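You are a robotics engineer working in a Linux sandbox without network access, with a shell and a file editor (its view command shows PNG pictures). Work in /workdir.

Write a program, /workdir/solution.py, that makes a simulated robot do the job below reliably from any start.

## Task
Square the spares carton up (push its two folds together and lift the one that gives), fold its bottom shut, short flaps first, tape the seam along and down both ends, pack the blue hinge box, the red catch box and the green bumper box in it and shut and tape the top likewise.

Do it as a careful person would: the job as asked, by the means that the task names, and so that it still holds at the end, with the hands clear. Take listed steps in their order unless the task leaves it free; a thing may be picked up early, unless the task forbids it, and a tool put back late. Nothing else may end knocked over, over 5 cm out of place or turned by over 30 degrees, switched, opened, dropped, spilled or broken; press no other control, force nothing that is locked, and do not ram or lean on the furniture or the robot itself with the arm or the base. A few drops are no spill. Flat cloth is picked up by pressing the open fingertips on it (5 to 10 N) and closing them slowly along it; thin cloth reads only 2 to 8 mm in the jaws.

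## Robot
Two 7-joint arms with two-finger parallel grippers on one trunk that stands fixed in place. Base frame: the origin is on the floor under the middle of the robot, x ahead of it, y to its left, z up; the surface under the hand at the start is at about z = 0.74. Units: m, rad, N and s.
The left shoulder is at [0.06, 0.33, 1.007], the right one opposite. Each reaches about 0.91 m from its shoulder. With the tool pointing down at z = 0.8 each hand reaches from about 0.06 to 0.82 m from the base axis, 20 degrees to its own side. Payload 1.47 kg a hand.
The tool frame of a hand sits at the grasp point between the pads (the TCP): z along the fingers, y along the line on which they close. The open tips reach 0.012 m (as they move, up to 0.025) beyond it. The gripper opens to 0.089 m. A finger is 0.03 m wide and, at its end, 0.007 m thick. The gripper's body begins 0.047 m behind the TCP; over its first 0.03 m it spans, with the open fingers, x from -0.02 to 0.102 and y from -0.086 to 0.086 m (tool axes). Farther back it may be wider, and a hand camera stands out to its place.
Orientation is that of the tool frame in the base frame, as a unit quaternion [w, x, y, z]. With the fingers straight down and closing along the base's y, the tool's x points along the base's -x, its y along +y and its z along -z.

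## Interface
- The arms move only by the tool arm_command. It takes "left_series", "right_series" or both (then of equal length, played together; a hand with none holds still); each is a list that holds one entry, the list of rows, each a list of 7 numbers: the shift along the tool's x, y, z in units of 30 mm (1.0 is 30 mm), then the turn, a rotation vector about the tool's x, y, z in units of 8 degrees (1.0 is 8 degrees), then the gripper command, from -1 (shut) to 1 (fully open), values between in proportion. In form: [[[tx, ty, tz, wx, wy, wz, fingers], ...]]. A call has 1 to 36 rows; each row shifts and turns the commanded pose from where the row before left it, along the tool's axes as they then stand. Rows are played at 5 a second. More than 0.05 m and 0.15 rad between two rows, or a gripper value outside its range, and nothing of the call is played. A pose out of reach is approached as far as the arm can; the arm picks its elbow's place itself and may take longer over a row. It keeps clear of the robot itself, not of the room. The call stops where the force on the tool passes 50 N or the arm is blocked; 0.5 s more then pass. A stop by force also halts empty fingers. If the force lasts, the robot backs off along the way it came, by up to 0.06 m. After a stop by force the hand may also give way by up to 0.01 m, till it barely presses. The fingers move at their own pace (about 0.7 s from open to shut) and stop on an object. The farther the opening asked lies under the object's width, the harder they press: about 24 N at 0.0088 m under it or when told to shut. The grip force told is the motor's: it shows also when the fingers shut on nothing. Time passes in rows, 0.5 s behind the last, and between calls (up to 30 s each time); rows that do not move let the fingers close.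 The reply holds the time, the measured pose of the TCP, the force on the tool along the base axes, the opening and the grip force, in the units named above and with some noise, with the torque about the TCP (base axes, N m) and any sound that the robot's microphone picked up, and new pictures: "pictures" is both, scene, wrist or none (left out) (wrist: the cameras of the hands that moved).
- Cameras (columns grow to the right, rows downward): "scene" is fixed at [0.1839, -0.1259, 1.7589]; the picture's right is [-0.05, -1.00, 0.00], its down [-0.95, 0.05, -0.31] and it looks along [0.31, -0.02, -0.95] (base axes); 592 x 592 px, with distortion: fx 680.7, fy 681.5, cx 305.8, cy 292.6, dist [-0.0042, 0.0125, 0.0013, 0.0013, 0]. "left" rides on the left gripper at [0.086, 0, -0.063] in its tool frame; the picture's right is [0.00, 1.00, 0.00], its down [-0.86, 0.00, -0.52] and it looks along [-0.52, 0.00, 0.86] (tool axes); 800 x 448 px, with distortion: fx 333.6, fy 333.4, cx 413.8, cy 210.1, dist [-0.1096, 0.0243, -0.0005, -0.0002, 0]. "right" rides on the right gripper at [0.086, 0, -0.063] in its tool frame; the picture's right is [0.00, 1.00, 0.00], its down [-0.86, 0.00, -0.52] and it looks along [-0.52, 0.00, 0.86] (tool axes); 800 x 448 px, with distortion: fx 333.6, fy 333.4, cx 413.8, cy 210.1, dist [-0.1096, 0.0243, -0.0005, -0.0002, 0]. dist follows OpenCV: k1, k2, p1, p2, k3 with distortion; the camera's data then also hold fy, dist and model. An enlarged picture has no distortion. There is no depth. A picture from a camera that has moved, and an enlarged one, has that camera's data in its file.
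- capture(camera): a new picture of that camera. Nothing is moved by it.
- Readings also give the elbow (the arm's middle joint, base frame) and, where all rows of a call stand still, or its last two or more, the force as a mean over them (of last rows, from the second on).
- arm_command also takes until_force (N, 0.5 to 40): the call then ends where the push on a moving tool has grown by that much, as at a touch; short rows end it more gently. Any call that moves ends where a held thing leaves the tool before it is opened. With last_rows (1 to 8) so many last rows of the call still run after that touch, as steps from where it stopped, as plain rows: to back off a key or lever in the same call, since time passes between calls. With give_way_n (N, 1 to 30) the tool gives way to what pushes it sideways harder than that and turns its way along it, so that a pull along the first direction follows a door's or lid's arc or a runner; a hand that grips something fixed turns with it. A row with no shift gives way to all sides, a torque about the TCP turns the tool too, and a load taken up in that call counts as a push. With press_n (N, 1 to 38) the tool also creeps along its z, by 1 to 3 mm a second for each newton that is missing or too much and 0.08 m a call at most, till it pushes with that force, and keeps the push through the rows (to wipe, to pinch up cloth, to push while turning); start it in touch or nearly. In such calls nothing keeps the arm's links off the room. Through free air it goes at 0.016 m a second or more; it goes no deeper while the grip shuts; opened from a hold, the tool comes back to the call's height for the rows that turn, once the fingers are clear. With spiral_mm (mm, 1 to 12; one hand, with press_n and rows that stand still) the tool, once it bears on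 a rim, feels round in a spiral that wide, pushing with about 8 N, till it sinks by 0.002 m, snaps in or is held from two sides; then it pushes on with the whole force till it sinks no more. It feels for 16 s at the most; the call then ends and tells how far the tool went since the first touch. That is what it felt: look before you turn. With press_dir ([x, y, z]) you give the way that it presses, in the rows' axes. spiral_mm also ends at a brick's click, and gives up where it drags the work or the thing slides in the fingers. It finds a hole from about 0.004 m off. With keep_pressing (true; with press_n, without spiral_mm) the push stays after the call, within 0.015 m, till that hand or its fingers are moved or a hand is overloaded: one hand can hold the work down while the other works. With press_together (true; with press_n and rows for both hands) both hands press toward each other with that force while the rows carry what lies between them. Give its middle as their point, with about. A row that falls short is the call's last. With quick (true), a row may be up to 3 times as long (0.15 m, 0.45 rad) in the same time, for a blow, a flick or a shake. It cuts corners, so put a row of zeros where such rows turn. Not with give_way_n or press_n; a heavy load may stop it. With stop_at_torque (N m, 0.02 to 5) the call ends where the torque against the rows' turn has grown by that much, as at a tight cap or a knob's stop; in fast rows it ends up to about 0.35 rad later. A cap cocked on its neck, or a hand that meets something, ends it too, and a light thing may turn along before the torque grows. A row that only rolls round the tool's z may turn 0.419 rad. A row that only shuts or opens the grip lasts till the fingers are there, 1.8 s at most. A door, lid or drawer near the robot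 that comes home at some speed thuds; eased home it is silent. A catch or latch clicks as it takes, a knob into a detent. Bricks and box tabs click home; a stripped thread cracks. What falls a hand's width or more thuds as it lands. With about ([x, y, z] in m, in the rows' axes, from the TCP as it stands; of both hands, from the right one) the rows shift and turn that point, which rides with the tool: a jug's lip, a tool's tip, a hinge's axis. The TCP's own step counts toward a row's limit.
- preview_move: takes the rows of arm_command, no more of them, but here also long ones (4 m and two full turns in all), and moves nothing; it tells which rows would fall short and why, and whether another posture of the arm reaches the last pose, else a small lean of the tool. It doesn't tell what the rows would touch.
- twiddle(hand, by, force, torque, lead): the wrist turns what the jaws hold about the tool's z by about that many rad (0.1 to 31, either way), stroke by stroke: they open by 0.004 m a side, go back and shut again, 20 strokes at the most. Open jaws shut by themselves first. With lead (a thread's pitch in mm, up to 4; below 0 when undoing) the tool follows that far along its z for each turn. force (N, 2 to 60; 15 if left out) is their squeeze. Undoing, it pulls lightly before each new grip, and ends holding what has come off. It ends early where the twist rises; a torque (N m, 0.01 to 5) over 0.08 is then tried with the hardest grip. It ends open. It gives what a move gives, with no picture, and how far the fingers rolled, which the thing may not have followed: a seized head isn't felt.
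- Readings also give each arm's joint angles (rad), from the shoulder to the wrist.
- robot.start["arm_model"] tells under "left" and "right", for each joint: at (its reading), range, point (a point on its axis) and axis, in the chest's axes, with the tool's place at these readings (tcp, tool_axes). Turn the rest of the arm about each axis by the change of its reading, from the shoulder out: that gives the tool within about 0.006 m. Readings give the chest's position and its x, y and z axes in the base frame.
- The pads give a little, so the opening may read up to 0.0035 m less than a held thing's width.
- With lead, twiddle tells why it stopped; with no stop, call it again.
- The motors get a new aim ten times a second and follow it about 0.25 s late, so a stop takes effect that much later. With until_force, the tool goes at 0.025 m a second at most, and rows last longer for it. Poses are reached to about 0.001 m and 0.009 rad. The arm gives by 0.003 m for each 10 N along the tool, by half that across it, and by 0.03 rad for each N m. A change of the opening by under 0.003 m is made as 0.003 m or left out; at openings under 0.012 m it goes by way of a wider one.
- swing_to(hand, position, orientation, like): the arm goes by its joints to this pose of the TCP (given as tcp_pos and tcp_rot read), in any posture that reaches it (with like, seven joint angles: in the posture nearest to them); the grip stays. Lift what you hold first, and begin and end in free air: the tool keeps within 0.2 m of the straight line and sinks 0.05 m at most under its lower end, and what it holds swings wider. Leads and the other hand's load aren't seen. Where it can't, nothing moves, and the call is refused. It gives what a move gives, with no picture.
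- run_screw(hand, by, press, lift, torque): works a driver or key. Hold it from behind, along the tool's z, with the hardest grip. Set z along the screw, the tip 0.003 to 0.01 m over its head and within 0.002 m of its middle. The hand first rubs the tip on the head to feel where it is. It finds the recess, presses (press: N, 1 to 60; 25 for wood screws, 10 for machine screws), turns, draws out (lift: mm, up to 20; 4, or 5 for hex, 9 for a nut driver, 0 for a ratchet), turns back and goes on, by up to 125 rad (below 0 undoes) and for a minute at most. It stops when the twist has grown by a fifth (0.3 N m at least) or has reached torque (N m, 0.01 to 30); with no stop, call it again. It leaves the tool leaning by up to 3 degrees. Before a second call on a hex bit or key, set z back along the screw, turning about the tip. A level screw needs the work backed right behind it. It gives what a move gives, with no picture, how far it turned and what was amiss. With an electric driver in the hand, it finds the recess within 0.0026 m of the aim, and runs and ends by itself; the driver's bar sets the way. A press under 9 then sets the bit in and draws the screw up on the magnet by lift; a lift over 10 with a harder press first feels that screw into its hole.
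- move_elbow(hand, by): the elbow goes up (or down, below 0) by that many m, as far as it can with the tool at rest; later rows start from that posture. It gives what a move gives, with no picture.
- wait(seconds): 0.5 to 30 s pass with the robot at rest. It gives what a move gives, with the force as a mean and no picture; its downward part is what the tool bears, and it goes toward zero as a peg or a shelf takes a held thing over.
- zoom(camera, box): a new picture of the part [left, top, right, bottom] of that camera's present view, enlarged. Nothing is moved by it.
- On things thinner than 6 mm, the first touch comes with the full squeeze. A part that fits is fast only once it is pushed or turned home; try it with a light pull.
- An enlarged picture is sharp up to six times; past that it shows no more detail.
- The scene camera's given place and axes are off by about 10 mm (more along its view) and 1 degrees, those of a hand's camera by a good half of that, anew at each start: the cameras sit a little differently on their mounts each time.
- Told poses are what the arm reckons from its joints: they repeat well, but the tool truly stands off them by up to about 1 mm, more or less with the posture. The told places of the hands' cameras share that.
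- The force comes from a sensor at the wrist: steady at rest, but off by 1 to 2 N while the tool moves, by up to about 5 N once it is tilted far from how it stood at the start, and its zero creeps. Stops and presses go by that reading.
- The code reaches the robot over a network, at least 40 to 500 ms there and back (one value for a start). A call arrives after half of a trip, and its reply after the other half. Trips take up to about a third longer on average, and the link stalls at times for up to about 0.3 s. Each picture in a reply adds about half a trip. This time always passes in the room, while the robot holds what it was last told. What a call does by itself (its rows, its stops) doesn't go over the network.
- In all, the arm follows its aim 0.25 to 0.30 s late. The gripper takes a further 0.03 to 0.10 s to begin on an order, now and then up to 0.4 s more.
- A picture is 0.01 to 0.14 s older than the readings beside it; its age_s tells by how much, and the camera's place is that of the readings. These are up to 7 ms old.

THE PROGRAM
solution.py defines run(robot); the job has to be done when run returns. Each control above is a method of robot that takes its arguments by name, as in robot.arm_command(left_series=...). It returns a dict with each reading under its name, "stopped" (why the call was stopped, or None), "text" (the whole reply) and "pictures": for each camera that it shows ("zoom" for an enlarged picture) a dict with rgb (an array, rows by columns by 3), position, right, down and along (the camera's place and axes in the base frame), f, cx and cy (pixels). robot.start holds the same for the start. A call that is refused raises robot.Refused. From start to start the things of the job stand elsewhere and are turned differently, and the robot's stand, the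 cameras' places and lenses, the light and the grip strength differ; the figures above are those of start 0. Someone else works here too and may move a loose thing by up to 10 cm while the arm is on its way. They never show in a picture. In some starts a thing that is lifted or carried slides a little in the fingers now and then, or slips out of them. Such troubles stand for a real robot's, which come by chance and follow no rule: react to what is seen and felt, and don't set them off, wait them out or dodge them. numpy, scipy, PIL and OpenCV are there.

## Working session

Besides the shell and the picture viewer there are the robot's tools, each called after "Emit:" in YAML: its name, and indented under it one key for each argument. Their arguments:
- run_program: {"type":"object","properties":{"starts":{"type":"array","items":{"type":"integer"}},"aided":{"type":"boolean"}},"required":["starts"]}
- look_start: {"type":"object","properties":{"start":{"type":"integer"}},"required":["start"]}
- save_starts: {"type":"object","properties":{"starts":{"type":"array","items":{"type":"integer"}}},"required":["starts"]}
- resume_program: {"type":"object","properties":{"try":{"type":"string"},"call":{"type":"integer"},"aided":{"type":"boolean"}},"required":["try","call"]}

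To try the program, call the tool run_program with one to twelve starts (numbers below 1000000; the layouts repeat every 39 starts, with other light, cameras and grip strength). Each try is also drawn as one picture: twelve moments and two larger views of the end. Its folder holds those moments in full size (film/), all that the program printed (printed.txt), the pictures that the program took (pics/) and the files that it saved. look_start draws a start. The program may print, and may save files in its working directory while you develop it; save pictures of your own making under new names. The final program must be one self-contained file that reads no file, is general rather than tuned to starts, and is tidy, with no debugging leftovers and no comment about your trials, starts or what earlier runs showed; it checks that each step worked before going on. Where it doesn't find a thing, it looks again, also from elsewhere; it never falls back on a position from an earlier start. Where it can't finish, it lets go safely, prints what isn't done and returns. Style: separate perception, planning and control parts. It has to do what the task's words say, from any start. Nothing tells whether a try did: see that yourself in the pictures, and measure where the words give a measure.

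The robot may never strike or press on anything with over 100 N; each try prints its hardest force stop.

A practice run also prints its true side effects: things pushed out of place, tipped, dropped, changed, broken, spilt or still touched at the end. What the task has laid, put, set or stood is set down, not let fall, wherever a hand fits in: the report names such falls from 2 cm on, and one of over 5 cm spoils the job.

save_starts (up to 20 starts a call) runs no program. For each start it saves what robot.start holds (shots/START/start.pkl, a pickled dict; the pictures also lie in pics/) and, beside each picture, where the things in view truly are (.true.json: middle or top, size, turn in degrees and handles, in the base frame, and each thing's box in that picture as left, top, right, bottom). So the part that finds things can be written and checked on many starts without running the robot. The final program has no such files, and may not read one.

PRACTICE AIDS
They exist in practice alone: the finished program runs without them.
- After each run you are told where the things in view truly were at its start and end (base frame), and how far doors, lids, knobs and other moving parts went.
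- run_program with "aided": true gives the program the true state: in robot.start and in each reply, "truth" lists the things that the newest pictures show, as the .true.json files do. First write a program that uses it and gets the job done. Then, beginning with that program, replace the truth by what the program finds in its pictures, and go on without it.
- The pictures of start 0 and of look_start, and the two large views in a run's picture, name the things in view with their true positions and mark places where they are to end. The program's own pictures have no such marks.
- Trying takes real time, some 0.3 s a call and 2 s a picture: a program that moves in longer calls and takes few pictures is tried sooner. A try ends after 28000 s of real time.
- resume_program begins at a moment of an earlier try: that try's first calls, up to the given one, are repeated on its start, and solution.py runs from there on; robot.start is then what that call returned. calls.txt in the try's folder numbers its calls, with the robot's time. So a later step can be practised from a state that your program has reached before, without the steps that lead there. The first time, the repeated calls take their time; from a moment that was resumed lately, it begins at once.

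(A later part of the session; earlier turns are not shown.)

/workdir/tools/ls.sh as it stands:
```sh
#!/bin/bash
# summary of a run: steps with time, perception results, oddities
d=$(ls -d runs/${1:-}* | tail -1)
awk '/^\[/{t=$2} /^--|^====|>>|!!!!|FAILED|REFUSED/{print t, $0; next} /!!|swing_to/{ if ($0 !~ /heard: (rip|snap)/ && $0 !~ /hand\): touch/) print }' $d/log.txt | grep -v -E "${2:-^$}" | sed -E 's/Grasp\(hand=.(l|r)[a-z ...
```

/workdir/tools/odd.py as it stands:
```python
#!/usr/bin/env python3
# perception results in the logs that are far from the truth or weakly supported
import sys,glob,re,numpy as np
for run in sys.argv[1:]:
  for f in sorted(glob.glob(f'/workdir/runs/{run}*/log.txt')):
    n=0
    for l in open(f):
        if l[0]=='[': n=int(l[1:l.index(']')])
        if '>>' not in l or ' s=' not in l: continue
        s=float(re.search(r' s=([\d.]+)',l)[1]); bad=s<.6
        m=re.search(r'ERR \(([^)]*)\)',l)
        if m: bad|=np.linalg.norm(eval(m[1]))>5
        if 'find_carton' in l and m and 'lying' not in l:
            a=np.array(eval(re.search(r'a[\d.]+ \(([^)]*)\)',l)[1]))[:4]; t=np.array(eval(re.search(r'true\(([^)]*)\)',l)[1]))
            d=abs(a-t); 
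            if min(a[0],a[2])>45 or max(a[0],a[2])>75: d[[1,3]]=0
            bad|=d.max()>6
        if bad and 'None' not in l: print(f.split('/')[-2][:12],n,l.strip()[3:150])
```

```bash
cd /workdir; ls tools; ls | head -50
```

```text
P.py
V.py
b.sh
bundle.py
dry.py
ev.py
ev2.py
evb.py
g.py
hand.py
inhand.py
k0.py
l.sh
lg.sh
lk.py
lq.sh
ls.sh
m.py
mk.py
odd.py
opt1.py
rect.py
s.sh
sub.py
t1.py
t2.py
t3.py
tp.py
tt.py
__pycache__
exp
out
pics
prog
prog_ctx4
runs
shots
solution.py
src
start0
tools
```

```bash
cd /workdir; python3 tools/tp.py 076; python3 tools/odd.py 076; bash tools/ls.sh 076_start126 | tail -60
```

```text
076 bottom up ###############################................. ###############################.................
076 upright ################################################ ################################################
076 bottom up ################################................ ##############################..................
076 upright ################################################ ################################################
076 bottom up ################################................ ##############################..................
076 upright ################################################ ################################################
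076 bottom up ##############################.................. ###############################.................
076 upright ################################################ ################################################
076 bottom up ###############################................. ###############################.................
076 upright ################################################ ################################################
076 bottom up ################################................ ###############################.................
076 upright ################################################ ################################################
076 bottom up ###############################................. ##############################..................
076 upright ################################################ ################################################
076 bottom up ################################................ ###############################.................
076 upright ################################################ ################################################
076_start126 10 find_gun[6] gun (0.5158,-0.5207,0.7690) h0.7 s=0.70 ERR (-3.2,8.3) h-11.3  3.2s
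076_start126 10 find_box[6] red (0.5572,0.2312) h163.7 s=0.92 ERR (3.2,6.2) h2.7 1.9s
076_start126 15 find_box_again[1] red (0.5547,0.2233) h160.3 s=0.00 ERR (0.7,-1.7) h-0.7 0.0s
076_start126 50 find_box_again[1] green (0.7197,-0.1503) h22.2 s=0.59 ERR (0.7,-1.3) h0.2 0.0s
076_start126 227 find_carton[2] bottom up (0.4418,-0.1778) h-126.7 a87.1 (83,89,87,90,1,0,1,0) s=0.68 ERR (-0.5,-0.5) h0.0 a-0.4 true(90,91,90,90) 10.1s
076_start126 312 find_carton[1] upright (0.4544,-0.1888) h-129.0 a91.7 (-41,-0,-50,2,89,90,89,90) s=0.81 ERR (1.1,2.0) h-0.3 a-0.4 true(-50,-0,-50,0) 1.3s
076_start126 424 find_carton[2] upright (0.4543,-0.1911) h-127.6 a90.8 (85,82,59,87,90,89,90,91) s=0.69 ERR (-0.4,-0.6) h-0.4 a0.0 true(90,90,90,90) 7.3s
076_start127 20 find_box_again[1] blue (0.6486,0.0180) h99.5 s=0.13 ERR (-51.4,4.0) h4.5 0.0s
076_start129 10 find_box[6] blue (0.4726,0.1958) h91.8 s=0.80 ERR (2.6,-6.2) h-0.2 2.1s
076_start129 257 find_box_again[1] blue (0.4717,0.1954) h97.8 s=0.41 ERR (1.7,-25.6) h-0.2 0.0s
076_start129 264 find_box_again[1] blue (0.4696,0.2194) h97.8 s=0.55 ERR (-0.4,-1.6) h-0.2 0.0s
076_start129 281 find_box_again[1] red (0.6933,0.3062) h-169.6 s=0.59 ERR (1.3,-2.8) h0.4 0.0s
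076_start130 270 find_box_again[1] blue (0.4712,0.3095) h-124.7 s=0.11 ERR (66.2,30.5) h0.3 0.0s
076_start130 273 find_box_again[1] blue (0.4678,0.3090) h-125.5 s=0.06 ERR (62.8,30.0) h-0.5 0.0s
076_start130 308 find_carton[1] upright (0.4539,-0.1880) h-129.0 a91.1 (-42,2,-52,3,89,91,90,90) s=0.78 ERR (-1.4,1.6) h0.0 a-1.2 true(-50,-0,-51,0) 1.2s
076_start132 191 find_carton[2] bottom up (0.4352,-0.1860) h-127.5 a87.3 (83,102,91,90,2,0,1,0) s=0.70 ERR (-0.1,0.1) h-0.1 a-0.1 true(90,90,90,94) 2.0s
076_start132 270 find_box_again[1] red (0.6934,0.3082) h9.0 s=0.12 ERR (-40.6,-36.8) h-1.0 0.0s
076_start133 49 find_box_again[1] green (0.7648,0.1638) h120.3 s=0.48 ERR (-1.2,-2.2) h0.3 0.0s
076_start133 55 find_box_again[1] green (0.7644,0.1645) h120.3 s=0.48 ERR (-1.6,-1.5) h0.3 0.0s
586s -- splay_long_flaps @269
617s   >> find_carton[2] upright (0.4541,-0.1866) h-129.0 a92.4 (-50,-0,-48,0,90,90,90,91) s=0.84 ERR (-0.2,0.3) h-0.4 a-0.2 true(-51,-0,-50,0) 1.9s
617s -- bring_carton upright @278
617s -- park_boxes @278
622s -- pack_box blue @279
622s -- pick_box blue l t0.0 l0.15 @279
628s   >> find_box_again[1] blue (0.6776,0.3068) h9.6 s=0.83 ERR (0.6,-2.2) h-0.4 0.0s
632s   >> find_box_again[1] blue (0.6776,0.3074) h9.1 s=0.74 ERR (0.6,-1.6) h-0.9 0.0s
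658s   >> find_carton[1] upright (0.4533,-0.1890) h-129.0 a92.3 (-52,0,-51,1,89,90,89,91) s=0.83 ERR (2.0,1.3) h-0.3 a0.2 true(-51,-0,-50,0) 0.9s
658s   >> shows_inside[1] True 0.0s
658s -- bring_carton upright @296
658s -- park_boxes @296
658s -- pack_box red @296
658s -- pick_box red l t3.14 l0.15 @296
666s   >> find_box_again[1] red (0.5503,0.3071) h-169.6 s=0.86 ERR (1.3,-1.9) h0.4 0.0s
670s   >> find_box_again[1] red (0.5500,0.3064) h-169.5 s=0.71 ERR (1.0,-2.6) h0.5 0.0s
695s   >> find_carton[1] upright (0.4544,-0.1888) h-129.0 a91.7 (-41,-0,-50,2,89,90,89,90) s=0.81 ERR (1.1,2.0) h-0.3 a-0.4 true(-50,-0,-50,0) 1.3s
695s   >> shows_inside[1] True 0.0s
695s -- bring_carton upright @313
695s -- park_boxes @313
695s -- spread_boxes @313
714s -- pack_box green @319
714s -- pick_box green l t0.0 l0.15 @319
720s   >> find_box_again[1] green (0.4245,0.3085) h54.3 s=0.90 ERR (1.5,-1.5) h-0.7 0.0s
724s   >> find_box_again[1] green (0.4249,0.3080) h54.9 s=0.79 ERR (1.9,-2.0) h-0.1 0.0s
750s   >> find_carton[1] upright (0.4532,-0.1898) h-128.9 a92.5 (-50,3,-51,0,90,90,90,91) s=0.82 ERR (2.8,1.8) h-0.2 a0.2 true(-50,-0,-50,0) 1.1s
750s   >> shows_inside[1] True 0.0s
750s ==== step 5 shutting and taping the top @336
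750s -- seal upright @336
750s -- bring_carton upright @336
750s -- fold_short_flaps @336
792s   >> find_carton[2] upright (0.4524,-0.1874) h-129.3 a92.5 (-50,83,-48,84,90,89,90,91) s=0.86 ERR (-0.6,-0.2) h-0.2 a0.1 true(-50,84,-50,85) 2.4s
792s -- fold_long_flaps @346
836s   >> find_carton[1] upright (0.4544,-0.1906) h-127.7 a90.9 (84,83,53,81,90,89,90,91) s=0.83 ERR (-0.6,-0.9) h-0.2 a-0.2 true(90,90,53,90) 1.1s
836s -- pick_gun @364
844s   >> find_gun[1] gun (0.5200,-0.5309,0.7690) h10.8 s=0.96 0.7s
852s   >> find_gun_hold[1] pose (-0.0589,-0.0170,0.0044) z(0.737,-0.000,-0.675) s=0.94 ERR (-0.8,-0.2,1.0) r(-0.0,-0.3,-0.0) 0.2s
854s -- tape @372
860s -- checked_hold pose (-0.0580,-0.0170,0.0030) z(0.731,0.000,-0.682) @373
860s   >> find_gun_hold[1] pose (-0.0631,-0.0170,0.0027) z(0.760,0.000,-0.650) s=0.90 ERR (-0.5,-0.0,0.4) r(0.0,-0.5,0.0) 0.2s
860s -- lay_tape pose (-0.0631,-0.0170,0.0027) z(0.760,0.000,-0.650) @374
863s -- checked_hold pose (-0.0631,-0.0170,0.0027) z(0.760,0.000,-0.650) @375
863s   >> find_gun_hold[1] pose (-0.0628,-0.0170,0.0022) z(0.761,0.000,-0.648) s=0.90 ERR (-0.9,-0.8,0.1) r(0.0,-0.6,0.0) 0.2s
875s -- checked_hold pose (-0.0628,-0.0170,0.0022) z(0.761,0.000,-0.648) @382
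875s   >> find_gun_hold[1] pose (-0.0635,-0.0170,0.0026) z(0.765,0.000,-0.644) s=0.91 ERR (-0.8,0.9,0.6) r(-0.0,-0.5,0.0) 0.2s
895s -- checked_hold pose (-0.0635,-0.0170,0.0026) z(0.765,0.000,-0.644) @392
895s   >> find_gun_hold[1] pose (-0.0637,-0.0170,0.0023) z(0.768,0.000,-0.640) s=0.91 ERR (-0.6,0.5,0.3) r(-0.0,-0.4,-0.0) 0.2s
921s -- return_gun @409
923s   >> find_gun_hold[1] pose (-0.0635,-0.0170,0.0024) z(0.773,0.000,-0.634) s=0.90 ERR (-0.5,0.1,0.2) r(0.0,-0.8,-0.0) 0.2s
941s   >> find_gun[1] gun (0.5189,-0.5324,0.7690) h11.2 s=0.95 0.6s
[423] 950s swing_to |l F(0.4,-0.2,-0.7) lq(0.31,0.27,0.37,1.44,0.04,1.39,1.97) el(0.17,0.27,1.28)
951s   >> find_carton[2] upright (0.4543,-0.1911) h-127.6 a90.8 (85,82,59,87,90,89,90,91) s=0.69 ERR (-0.4,-0.6) h-0.4 a0.0 true(90,90,90,90) 7.3s
961s !!!! RETRY Failure('the tape does not run along the seam and down both ends') seal
961s -- let_go @429
965s   >> find_carton[2] upright (0.4545,-0.1912) h-127.6 a90.8 (84,83,85,87,90,89,90,91) s=0.69 ERR (-0.4,-0.2) h-0.4 a-0.0 true(90,90,90,90) 2.2s
972s -- seal upright @435
972s -- bring_carton upright @435
976s   >> find_carton[2] upright (0.4545,-0.1910) h-127.5 a90.8 (84,83,85,87,90,89,90,91) s=0.69 ERR (-0.6,-0.4) h-0.2 a-0.0 true(90,90,90,90) 2.1s
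981s   >> find_tape[3] [0. 0. 0.] 0.1s
981s ==== step 6 taking the hands away @440
```

View /workdir/out/m.png

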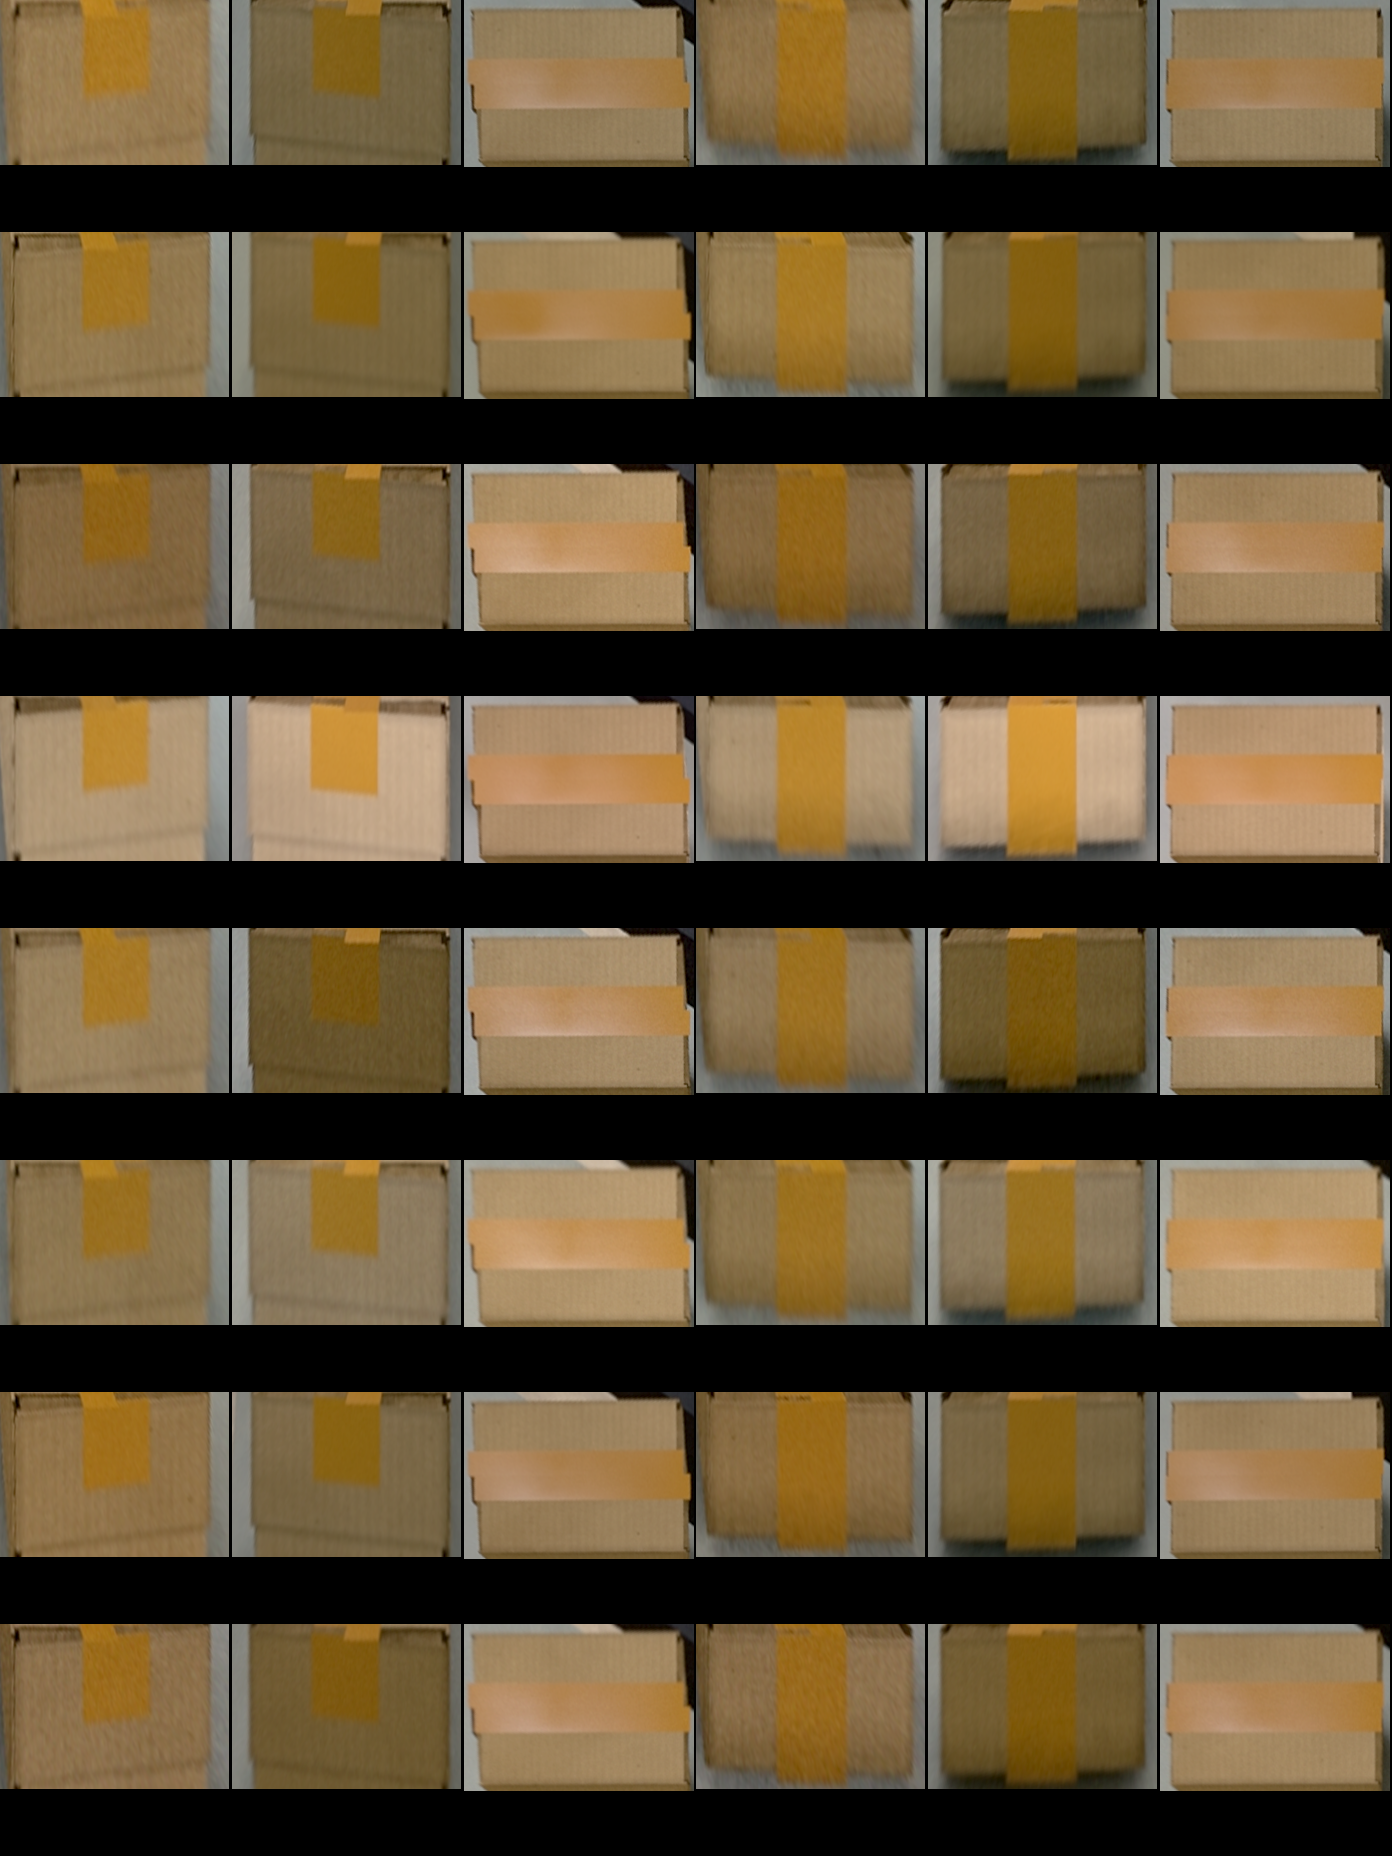

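```bash
cd /workdir; wc prog/*.py; cat tools/tp.py; cat prog/p4_job.py | head -420
```

```text
   172   1588  12694 prog/dev.py
   314   1468  11632 prog/p0_base.py
   417   2785  22437 prog/p1_perception.py
   490   3268  25617 prog/p2_planning.py
   210   1097  10000 prog/p3_control.py
   624   3121  31879 prog/p4_job.py
  2227  13327 114259 total
# tape extents from the find_tape looks of a run: mm down each end, and a sheet
exec(open('/workdir/tools/V.py').read())
ims=[]
for run in sys.argv[1:]:
  for f in sorted(glob.glob(f'/workdir/runs/{run}*/looks/*find_tape*')):
    vs,m=load(f); carton=m['args'][0]; o=[]
    for outward in (-carton.along, carton.along):
        d=np.arange(0.004,0.1,0.002); pts=carton.top+outward*(LENGTH/2+CARD)-np.outer(d,Z)
        v=max(vs,key=lambda v:unit(v.eye.p-pts[0])@outward)
        c=tape_contrast(v,pts,carton.across); o.append(''.join('#' if x>.07 else '.' for x in c))
        # rectified wall
        a,b=np.meshgrid(np.arange(-.08,.08,.0007),np.arange(-.005,.11,.0007))
        P=carton.top+outward*(LENGTH/2+CARD)+a[...,None]*carton.across-b[...,None]*Z
        px=v.project(P).astype('f4'); ims.append(cv2.remap(v.raw['rgb'][...,::-1].copy(),px[...,0],px[...,1],cv2.INTER_CUBIC))
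    a,b=np.meshgrid(np.arange(-.11,.11,.00096),np.arange(-.08,.08,.00096)); P=carton.top+a[...,None]*carton.along+b[...,None]*carton.across
    v=vs[1]; px=v.project(P).astype('f4'); ims.append(cv2.remap(v.raw['rgb'][...,::-1].copy(),px[...,0],px[...,1],cv2.INTER_CUBIC))
    print(run,carton.stance,*o)
sheet([(255*(i/255.)**.75).astype('u1') for i in ims],6,232)


# ======================================================================================
# The job: knowing where things are
# ======================================================================================

class Scene:
    """Looks at the things on the table, and remembers where they were seen last."""

    def __init__(self, arms):
        self.arms = arms
        self.cameras = {hand: Camera() for hand in HANDS}
        self.carton = self.gun = None
        self.boxes = dict.fromkeys(BOX_SIZES)  # those that are not packed yet

    @property
    def safe_height(self):
        """A height at which the hands pass over the carton."""
        if not self.carton or self.carton.corner < rad(15):
            return 0.88
        return {LYING: 0.97, BOTTOM_UP: 1.05, UPRIGHT: 0.99}[self.carton.stance]

    def others(self, colour):
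        return [box for box in self.boxes.values() if box.colour != colour]

    def obstacles(self, colour=None):
        """What a hand has to keep clear of: the carton once it stands, and the boxes of any other colour than this."""
        return [room_taken(self.carton)] * (self.carton.stance == UPRIGHT) + (self.others(colour) if colour else [])

    def glance(self, *hands):
        """Pictures from where the hands are."""
        return [View(self.arms.picture(hand), self.cameras[hand], self.arms.pose(hand)) for hand in hands]

    def look(self, poses, hands=HANDS):
        self.arms.go_over({hand: poses[hand] for hand in hands}, self.safe_height)
        return self.glance(*hands)

    def search(self, name, find, views=(), hands=HANDS, least=0.42):
        """Finds a small thing in the views, or else by looking over the table from one place after another."""
        found = find(views)
        for ahead in (0.62, 0.74, 0.46):
            if found[1] < SURE:
                found = best_of([found, find(self.look(overviews(ahead), hands))])
        if found[1] < least:
            raise Failure(f"the {name} was nowhere to be seen")
        return found[0]

    def survey(self):
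        """Finds the flat carton, calibrates the cameras on it, and finds the gun and the boxes."""
        for hand, pose in overviews(0.62).items():
            self.arms.swing(hand, pose)
        views = self.glance(*HANDS)
        for turn in np.radians([0, 15, -15]):
            middle = spot_flat_carton(views)[0].middle
            views += self.look(looks_at(middle, turn))
            views += self.look(looks_at(middle, turn + rad(35), 0.2, 0.24))
            carton, support = find_flat_carton(views, list(self.cameras.values()))
            if support > SURE + 0.1:
                break
        else:
            raise Failure("the flat carton was nowhere to be seen")
        self.carton = carton
        views = [View(view.picture, view.camera, view.tool) for view in views]  # the fingers' places are known now
        self.gun = self.search("tape gun", find_gun, views)
        self.see_boxes(views)

    def find_box(self, colour, views):
        """Passes over the gun's red parts, and over what is in the carton."""
        circles = [(part.middle[:2], 0.05) for part in self.gun.blocks()]
        return find_box(views, colour, circles + [(self.carton.xy, 0.088)] * (self.carton.stance == UPRIGHT))

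    def see_boxes(self, views):
        """Finds the boxes that are not known to be packed, on the table or else in the carton."""
        for colour in list(self.boxes):
            find = partial(self.find_box, colour)
            if self.carton.stance == UPRIGHT and find(views)[1] < SURE and shows_inside(views, self.carton, colour):
                del self.boxes[colour]
            else:
                self.boxes[colour] = self.search(f"{colour} box", find, views)

    def see_box(self, colour, hand):
        """Looks at a box from where the hand is. Tells whether it lies about where it was thought to."""
        last, views = self.boxes[colour], self.glance(hand)
        box, support = find_box_again(views[0], last)
        if support < CERTAIN:
            box = self.search(f"{colour} box", lambda views: best_of([(box, support), self.find_box(colour, views)]), views)
        self.boxes[colour] = replace(box, heading=last.heading + wrap(box.heading - last.heading, pi))
        return box.is_at(last, 0.02, rad(15))

    def see_gun(self, pose):
        """Looks at the gun with the right hand at `pose`. Tells whether it lies about where it was thought to."""
        last = self.gun
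        self.arms.go_over({"right": pose}, self.safe_height)
        self.arms.move({"right": pose})
        self.gun = self.search("tape gun", find_gun, self.glance("right"), ("right",), least=0.25)
        return self.gun.is_at(last, 0.02, rad(10))

    def see_gun_hold(self, last=GUN_HOLD):
        """The right hand's pose in the axes of the gun that it holds, or None if the gun does not show."""
        hold, support = find_gun_hold(self.glance("right")[0], last)
        return hold if support > SURE else None

    def see_carton(self, *guesses, hands=HANDS, views=()):
        """Finds the carton, as it was or like one of the guesses, in the views or else from one place after another."""
        guesses = [*guesses, self.carton]
        self.carton = guesses[0]
        found = find_carton(views, guesses) if views else (None, 0.0)
        for turn, out, up in ((0.0, 0.27, 0.33), (rad(35), 0.27, 0.36), (rad(10), 0.2, 0.42)):
            if found[1] < SURE:
                views = self.look(looks_at(self.carton.middle, turn, out, up), hands)
                found = find_carton(views, guesses)
        if found[1] < SURE:
            raise Failure("the carton could not be made out")
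        self.carton = found[0]
        return views

    def see_flaps(self, angles, **options):
        """Finds the standing carton, whose upper flaps should be at these angles in degrees now."""
        return self.see_carton(replace(self.carton, flaps=np.r_[np.radians(angles), self.carton.flaps[4:]]), **options)

    def see_tape(self):
        """Tells whether the carton's upper end is shut, with tape along the seam and down both ends."""
        views = self.see_flaps([90, 90, 90, 90])
        views += self.look(looks_at(self.carton.middle, rad(55), 0.27, 0.3), ("right",))
        taped = min(self.carton.flaps[[0, 2]]) > rad(75) and max(find_tape(views, self.carton)) < 0.005
        if taped:  # the angles of shut flaps hardly show
            self.carton = replace(self.carton, flaps=np.r_[np.full(4, pi / 2), self.carton.flaps[4:]])
        return taped


# ======================================================================================
# The job: its steps
# ======================================================================================

class Job:
    """The steps. Each starts from what has been seen, checks what it did, and may be run again after a failure."""

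    def __init__(self, robot):
        self.arms = Arms(robot)
        self.scene = Scene(self.arms)
        self.gun_home = None
        self.taken_from = {}  # the pose in which a hand gripped the box that it holds

    @property
    def carton(self):
        return self.scene.carton

    def steps(self):
        return [("finding the things", self.scene.survey),
                ("squaring the carton", self.square_carton),
                ("shutting and taping the bottom", partial(self.seal, BOTTOM_UP)),
                ("turning the carton over", partial(self.bring_carton, UPRIGHT)),
                ("packing the boxes", self.pack),
                ("shutting and taping the top", partial(self.seal, UPRIGHT)),
                ("taking the hands away", partial(self.step_aside, *HANDS))]

    def persist(self, step, tries=4):
        """Runs a step; after a failure lets go, looks at everything anew and runs it again."""
        for tried in range(1, tries + 1):
            try:
                if tried > 1 and self.scene.gun:
                    self.scene.see_boxes(self.scene.see_carton() + self.scene.look(overviews(0.62)))
                return step()
            except Failure:
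                self.let_go()
                if tried == tries:
                    raise

    def let_go(self):
        """Lifts the hands clear, and puts what they hold back where it came from."""
        arms = self.arms
        with suppress(Failure):
            arms.rise(HANDS, 1.0, speed=0.06)
        for hand, pose in self.taken_from.items():
            with suppress(Failure):
                if hand in arms.loads:
                    self.put_box(hand, pose)
        self.taken_from.clear()
        with suppress(Failure):
            if self.gun_home:
                self.return_gun()

    def go_over(self, goals):
        self.arms.go_over(goals, self.scene.safe_height)

    def step_aside(self, *hands):
        away = {hand: ASIDE[hand] for hand in hands if not self.arms.aim[hand].is_near(ASIDE[hand], 0.05, 1.0)}
        if away:
            self.go_over(away)

    # ---- moving boxes

    def hover(self, hand, pose):
        if not self.arms.aim[hand].is_near(pose, 0.02, 0.2):
            self.step_aside(*(other for other in HANDS if other != hand))
            self.go_over({hand: pose.opened(OPEN)})
            self.arms.move({hand: pose.opened(OPEN)})

    def hover_at_box(self, colour, hand, pose):
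        """Takes the hand to `pose` above a box. Tells whether the box still lies there."""
        self.hover(hand, pose)
        if not self.scene.see_box(colour, hand):
            return False
        self.hover(hand, pose)  # it may have had to look from elsewhere
        return True

    def pick_box(self, colour, grasp):
        """Takes the box and lifts it. Tells whether that worked."""
        arms, scene, hand = self.arms, self.scene, grasp.hand
        for least_support in (SURE, 0.0):  # if it lay right after all, the last look was dazzled
            if not self.hover_at_box(colour, hand, grasp.pose(scene.boxes[colour]).moved(Z * HOVER)):
                break
            box = scene.boxes[colour]
            pose = grasp.pose(box)
            arms.move({hand: pose.moved(Z * (grasp.depth + 0.02))})
            if (not arms.touch({hand: [pose, pose]}, force=5.0)
                    and find_box_again(scene.glance(hand)[0], box)[1] >= least_support
                    and arms.grip(hand, grasp.width(box))):
                self.taken_from[hand] = pose
                arms.attempt({hand: arms.aim[hand].moved(Z * 0.05)}, speed=0.1)
                return hand in arms.loads
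            arms.release(hand, pose.gap)
            arms.move({hand: [pose.moved(Z * 0.045), pose.moved(Z * HOVER).opened(OPEN)]})
        return False

    def put_box(self, hand, pose):
        """Sets the box that the hand holds down on the table."""
        self.go_over({hand: pose.opened(None)})
        self.arms.move({hand: pose.moved(Z * 0.045).opened(None)})
        self.arms.set_down(hand, pose, pose.gap)
        self.arms.move({hand: [pose.moved(Z * 0.045), pose.moved(Z * HOVER).opened(OPEN)]})

    def park_box(self, colour):
        """Tries to move a box to a free place beside the work. Tells whether there was a way to try."""
        box, obstacles = self.scene.boxes[colour], self.scene.obstacles(colour)
        grasp = moving_grasp(box, obstacles, self.arms.models)
        place = grasp and parking(box, grasp, obstacles, self.carton, self.arms.models)
        if place and self.pick_box(colour, grasp):
            self.put_box(grasp.hand, grasp.pose(place))
            self.scene.boxes[colour] = place
            self.scene.see_box(colour, grasp.hand)
        return bool(place)

    def pull_box(self, colour):
        """Draws a box that cannot be gripped where it lies along under the fingertips; one on end falls flat."""
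        arms, scene = self.arms, self.scene
        hand, start, end = pull_path(scene.boxes[colour], scene.obstacles(), arms.models)
        expected = scene.boxes[colour].xy
        if self.hover_at_box(colour, hand, start.moved(Z * 0.06).backed(0.05)):
            start, end = (pose.moved(np.r_[scene.boxes[colour].xy - expected, 0]) for pose in (start, end))
            arms.move({hand: [start.moved(Z * 0.03), start.moved(Z * 0.004)]}, speed=0.06)
            arms.push({hand: [(-Z, 6.0)]}, most=0.025)
            arms.move({hand: end.moved(arms.aim[hand].p - start.p)}, speed=0.06)
            arms.move({hand: [end.moved(Z * 0.03), end.moved(Z * 0.06).backed(0.05).opened(OPEN)]})
            scene.see_box(colour, hand)

    def park_boxes(self, is_due):
        """Parks the boxes for which `is_due` holds, as far as there is room; one that hems them in may go first."""
        scene, models = self.scene, self.arms.models
        for _ in range(10):
            due = sorted(filter(is_due, scene.boxes.values()), key=lambda box: box.xy[0])
            stuck = [box for box in due if not moving_grasp(box, scene.obstacles(), models)]
            neighbours = (other for box in due if not moving_grasp(box, scene.obstacles(box.colour), models)
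                          for other in scene.others(box.colour) if distance_between(box, other) < 0.04)
            if stuck:
                self.pull_box(stuck[0].colour)
            elif not any(self.park_box(box.colour) for box in itertools.chain(due, neighbours)):
                return
            if self.arms.aim["right"].p[1] > 0:
                self.step_aside("right")

    def is_unhandy(self, box):
        return not packing_grasp(box, self.scene.obstacles(box.colour), self.arms.models)

    # ---- squaring

    def square_carton(self):
        for _ in range(12):
            if self.carton.corner > rad(76):
                return
            self.park_boxes(lambda box: in_the_way(box, self.carton))
            flat = self.carton.corner < rad(15)
            if not self.carton.is_at(FOR_SQUARING, 0.025 if flat else 0.045, rad(7 if flat else 10)):
                self.slide_carton(next_slide(self.carton))
            elif flat:
                self.park_boxes(lambda box: in_the_way(box, self.carton) or self.is_unhandy(box))
                self.lift_fold()
            else:
                self.bend_past_square()
        raise Failure("the carton did not come square")

    def slide_carton(self, goal):
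        arms, carton = self.arms, self.carton
        paths = drag_path(carton, goal)
        starts = {hand: path[0] for hand, path in paths.items()}
        self.go_over(starts)
        arms.move(shifted(starts, Z * (0.04 + WIDTH * sin(carton.corner))))
        free = arms.forces()
        arms.approach(shifted(starts, Z * 0.006), force=12.0)
        arms.push({hand: [(-Z, 9.0)] for hand in HANDS}, most=0.03, free=free)
        arms.move({hand: [pose.at_height(arms.aim[hand].p[2]) for pose in path] for hand, path in paths.items()},
                  speed=0.08)
        self.scene.see_carton(replace(goal, corner=carton.corner))

    def lift_fold(self):
        """Pushes the two folds together and lifts the one that gives."""
        arms, carton = self.arms, self.carton
        starts = {"left": at_fold(carton, "left", rad(8), 0.012), "right": at_fold(carton, "right", rad(17), 0.012)}
        self.go_over(starts)
        arms.move(shifted(starts, Z * 0.045))
        arms.approach(shifted(starts, Z * 0.003))
        free = arms.forces()
        arms.push({hand: [(-Z, 3.0)] for hand in HANDS}, most=0.015)
        resting = dict(arms.aim)
        arms.push({hand: [(-SIDE[hand] * carton.along, 32.0), (-Z, 3.0)] for hand in HANDS}, most=0.06, free=free)
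        squeeze = sum((resting[hand].p - arms.aim[hand].p) @ carton.along * SIDE[hand] - 0.012 for hand in HANDS) / 2
        lift = partial(lift_path, carton, parted(arms.aim, carton, squeeze))
        arms.move(lift(squeeze, np.radians([4, 7, 10])), speed=0.012)
        arms.move(lift(squeeze, np.radians([15, 25, 40])), speed=0.03)
        if (arms.forces()["right"] - free["right"]) @ carton.along < 11.0:  # more: it rises in one piece, still flat
            arms.move(lift(squeeze, np.radians([50, 60, 68])), speed=0.04)
            arms.move(lift(0.0, np.radians([55, 40, 30])), speed=0.08)
        else:
            arms.move(lift(0.0, np.radians([25, 10, 3])), speed=0.05)
        arms.move(parted({hand: arms.aim[hand] for hand in HANDS}, carton, 0.02))
        self.scene.see_carton(replace(carton, corner=rad(27)))

    def bend_past_square(self):
        """Pushes the lifted fold over so far that the carton is square once it has sprung back."""
        arms, carton = self.arms, self.carton
        seats = on_folds(carton, carton.corner)
        apart = parted(seats, carton, 0.022)  # the right fingertip has to pass the overhanging fold
        self.go_over(apart)
        arms.move(shifted(apart, Z * 0.05), speed=0.1)
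        arms.approach(together([apart, parted(seats, carton, 0.004)]))
        arms.push({hand: [(-SIDE[hand] * carton.along, 2.3)] for hand in HANDS}, most=0.025)
        carton = replace(carton, xy=carton.xy + sum(arms.aim[hand].p - seats[hand].p for hand in HANDS)[:2] / 2)
        self.scene.carton = replace(carton, corner=rad(85))
        arms.move(sweep(partial(on_folds, carton), carton.corner + rad(5), rad(108)), speed=0.045)
        arms.move({"left": [arms.aim["left"].moved(Z * up - carton.along * out)
                            for out, up in ((0.04, 0.04), (0.11, 0.08))]})
        arms.move({"right": [straddle(carton, corner, 0.003) for corner in np.radians([116, 124, 130, 135])]}, speed=0.04)
        arms.wait(3)
        arms.move({"right": [straddle(carton, corner, 0.0) for corner in np.radians([125, 115, 105, 95])]
                   + [straddle(carton, corner, -0.006).moved(carton.along * 0.005) for corner in np.radians([85, 72])]},
                  speed=0.06)
        self.scene.see_carton()

    # ---- turning

    def bring_carton(self, stance):
        """Stands the carton at the place for taping."""
        for _ in range(6):
            if self.carton.is_at(replace(FOR_TAPING, stance=stance), 0.025, rad(7)):
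                return
            self.carry(*next_carry(self.carton, stance))
        raise Failure(f"the carton could not be stood {stance}")

    def carry(self, goal, rolls):
        """Clamps the carton by its ends and sets it down as `goal`, the hands rolling from one angle to the other."""
        arms, carton = self.arms, self.carton
        touching = clamp(carton.middle, carton.heading, rolls[0])
        self.go_over(parted(touching, carton, 0.06))
        arms.move(shifted(parted(touching, carton, 0.06), Z * 0.03), speed=0.1)
        arms.approach(together([parted(touching, carton, distance) for distance in (0.03, 0.004)]))
        arms.push({hand: [(-SIDE[hand] * carton.along, 11.0)] for hand in HANDS}, most=0.025)
        spread = (arms.aim["right"].p - touching["right"].p) @ carton.along
        arms.attempt(carry_path(carton, goal, rolls, spread), speed=0.1)
        held = {hand: arms.aim[hand] for hand in HANDS}
        lowest = clamp(goal.middle - Z * 0.008, goal.heading, rolls[1], spread)["left"].p[2]
        arms.attempt(shifted(held, Z * (lowest - held["left"].p[2])), speed=0.015, hold=0, until_force=2.5)
        outward = unit(held["right"].p - held["left"].p)
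        arms.move({hand: arms.aim[hand].moved(SIDE[hand] * outward * 0.035) for hand in HANDS}, speed=0.05)
        self.scene.see_carton(goal)

    # ---- shutting and taping

    def seal(self, stance):
        """Folds the upper end shut and tapes it."""
        self.bring_carton(stance)
        if min(self.carton.flaps[[0, 2]]) > rad(75) and self.scene.see_tape():
            return
        for _ in range(3):
            if min(self.carton.flaps[[1, 3]]) < rad(82) and max(self.carton.flaps[[0, 2]]) < rad(20):
                self.fold_short_flaps()
        free = self.fold_long_flaps()
        self.pick_gun()
        self.tape(free)
        self.return_gun()
        if not self.scene.see_tape():
            raise Failure("the tape does not run along the seam and down both ends")

    def fold_short_flaps(self):
        """Bends them far into the carton and holds them there, so that they spring back only to level."""
        arms, carton = self.arms, self.carton
        poses_at = partial(on_short_flaps, carton)
        first = min(carton.flaps[[1, 3]]) - rad(25)
        self.go_over(poses_at(first))
        arms.approach(poses_at(first))
        arms.move(sweep(poses_at, first, rad(149)), speed=0.05)
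        arms.wait(15)
        arms.move(sweep(poses_at, rad(149), rad(65)), speed=0.08)
        self.scene.see_flaps(np.degrees(carton.flaps[:4]) * [1, 0, 1, 0] + [0, 85, 0, 85])

    def fold_long_flaps(self):
        """Folds them down, and leaves the left hand holding its one. Returns what the hands felt when free."""
        arms, carton = self.arms, self.carton
        poses_at = partial(on_long_flaps, carton)
        first = min(carton.flaps[[0, 2]]) - rad(22)
        behind = {hand: pose.backed(0.06) for hand, pose in poses_at(first).items()}
        self.go_over(behind)
        arms.move(behind)
        arms.approach(poses_at(first))
        free = arms.forces()
        if arms.touch(sweep(poses_at, first, max(first, rad(60))), force=13.0):
            arms.move(together([poses_at(first), behind]), speed=0.05)
            raise Failure("the long flaps jammed")
        arms.move(sweep(poses_at, max(first, rad(60)), rad(93)), speed=0.04)
        arms.push({"right": [(-Z, 12.0)]}, most=0.02, free=free)
        nearer = sweep(partial(poses_at, radius=0.026), rad(25), rad(90))  # leaves the seam free for the gun
```

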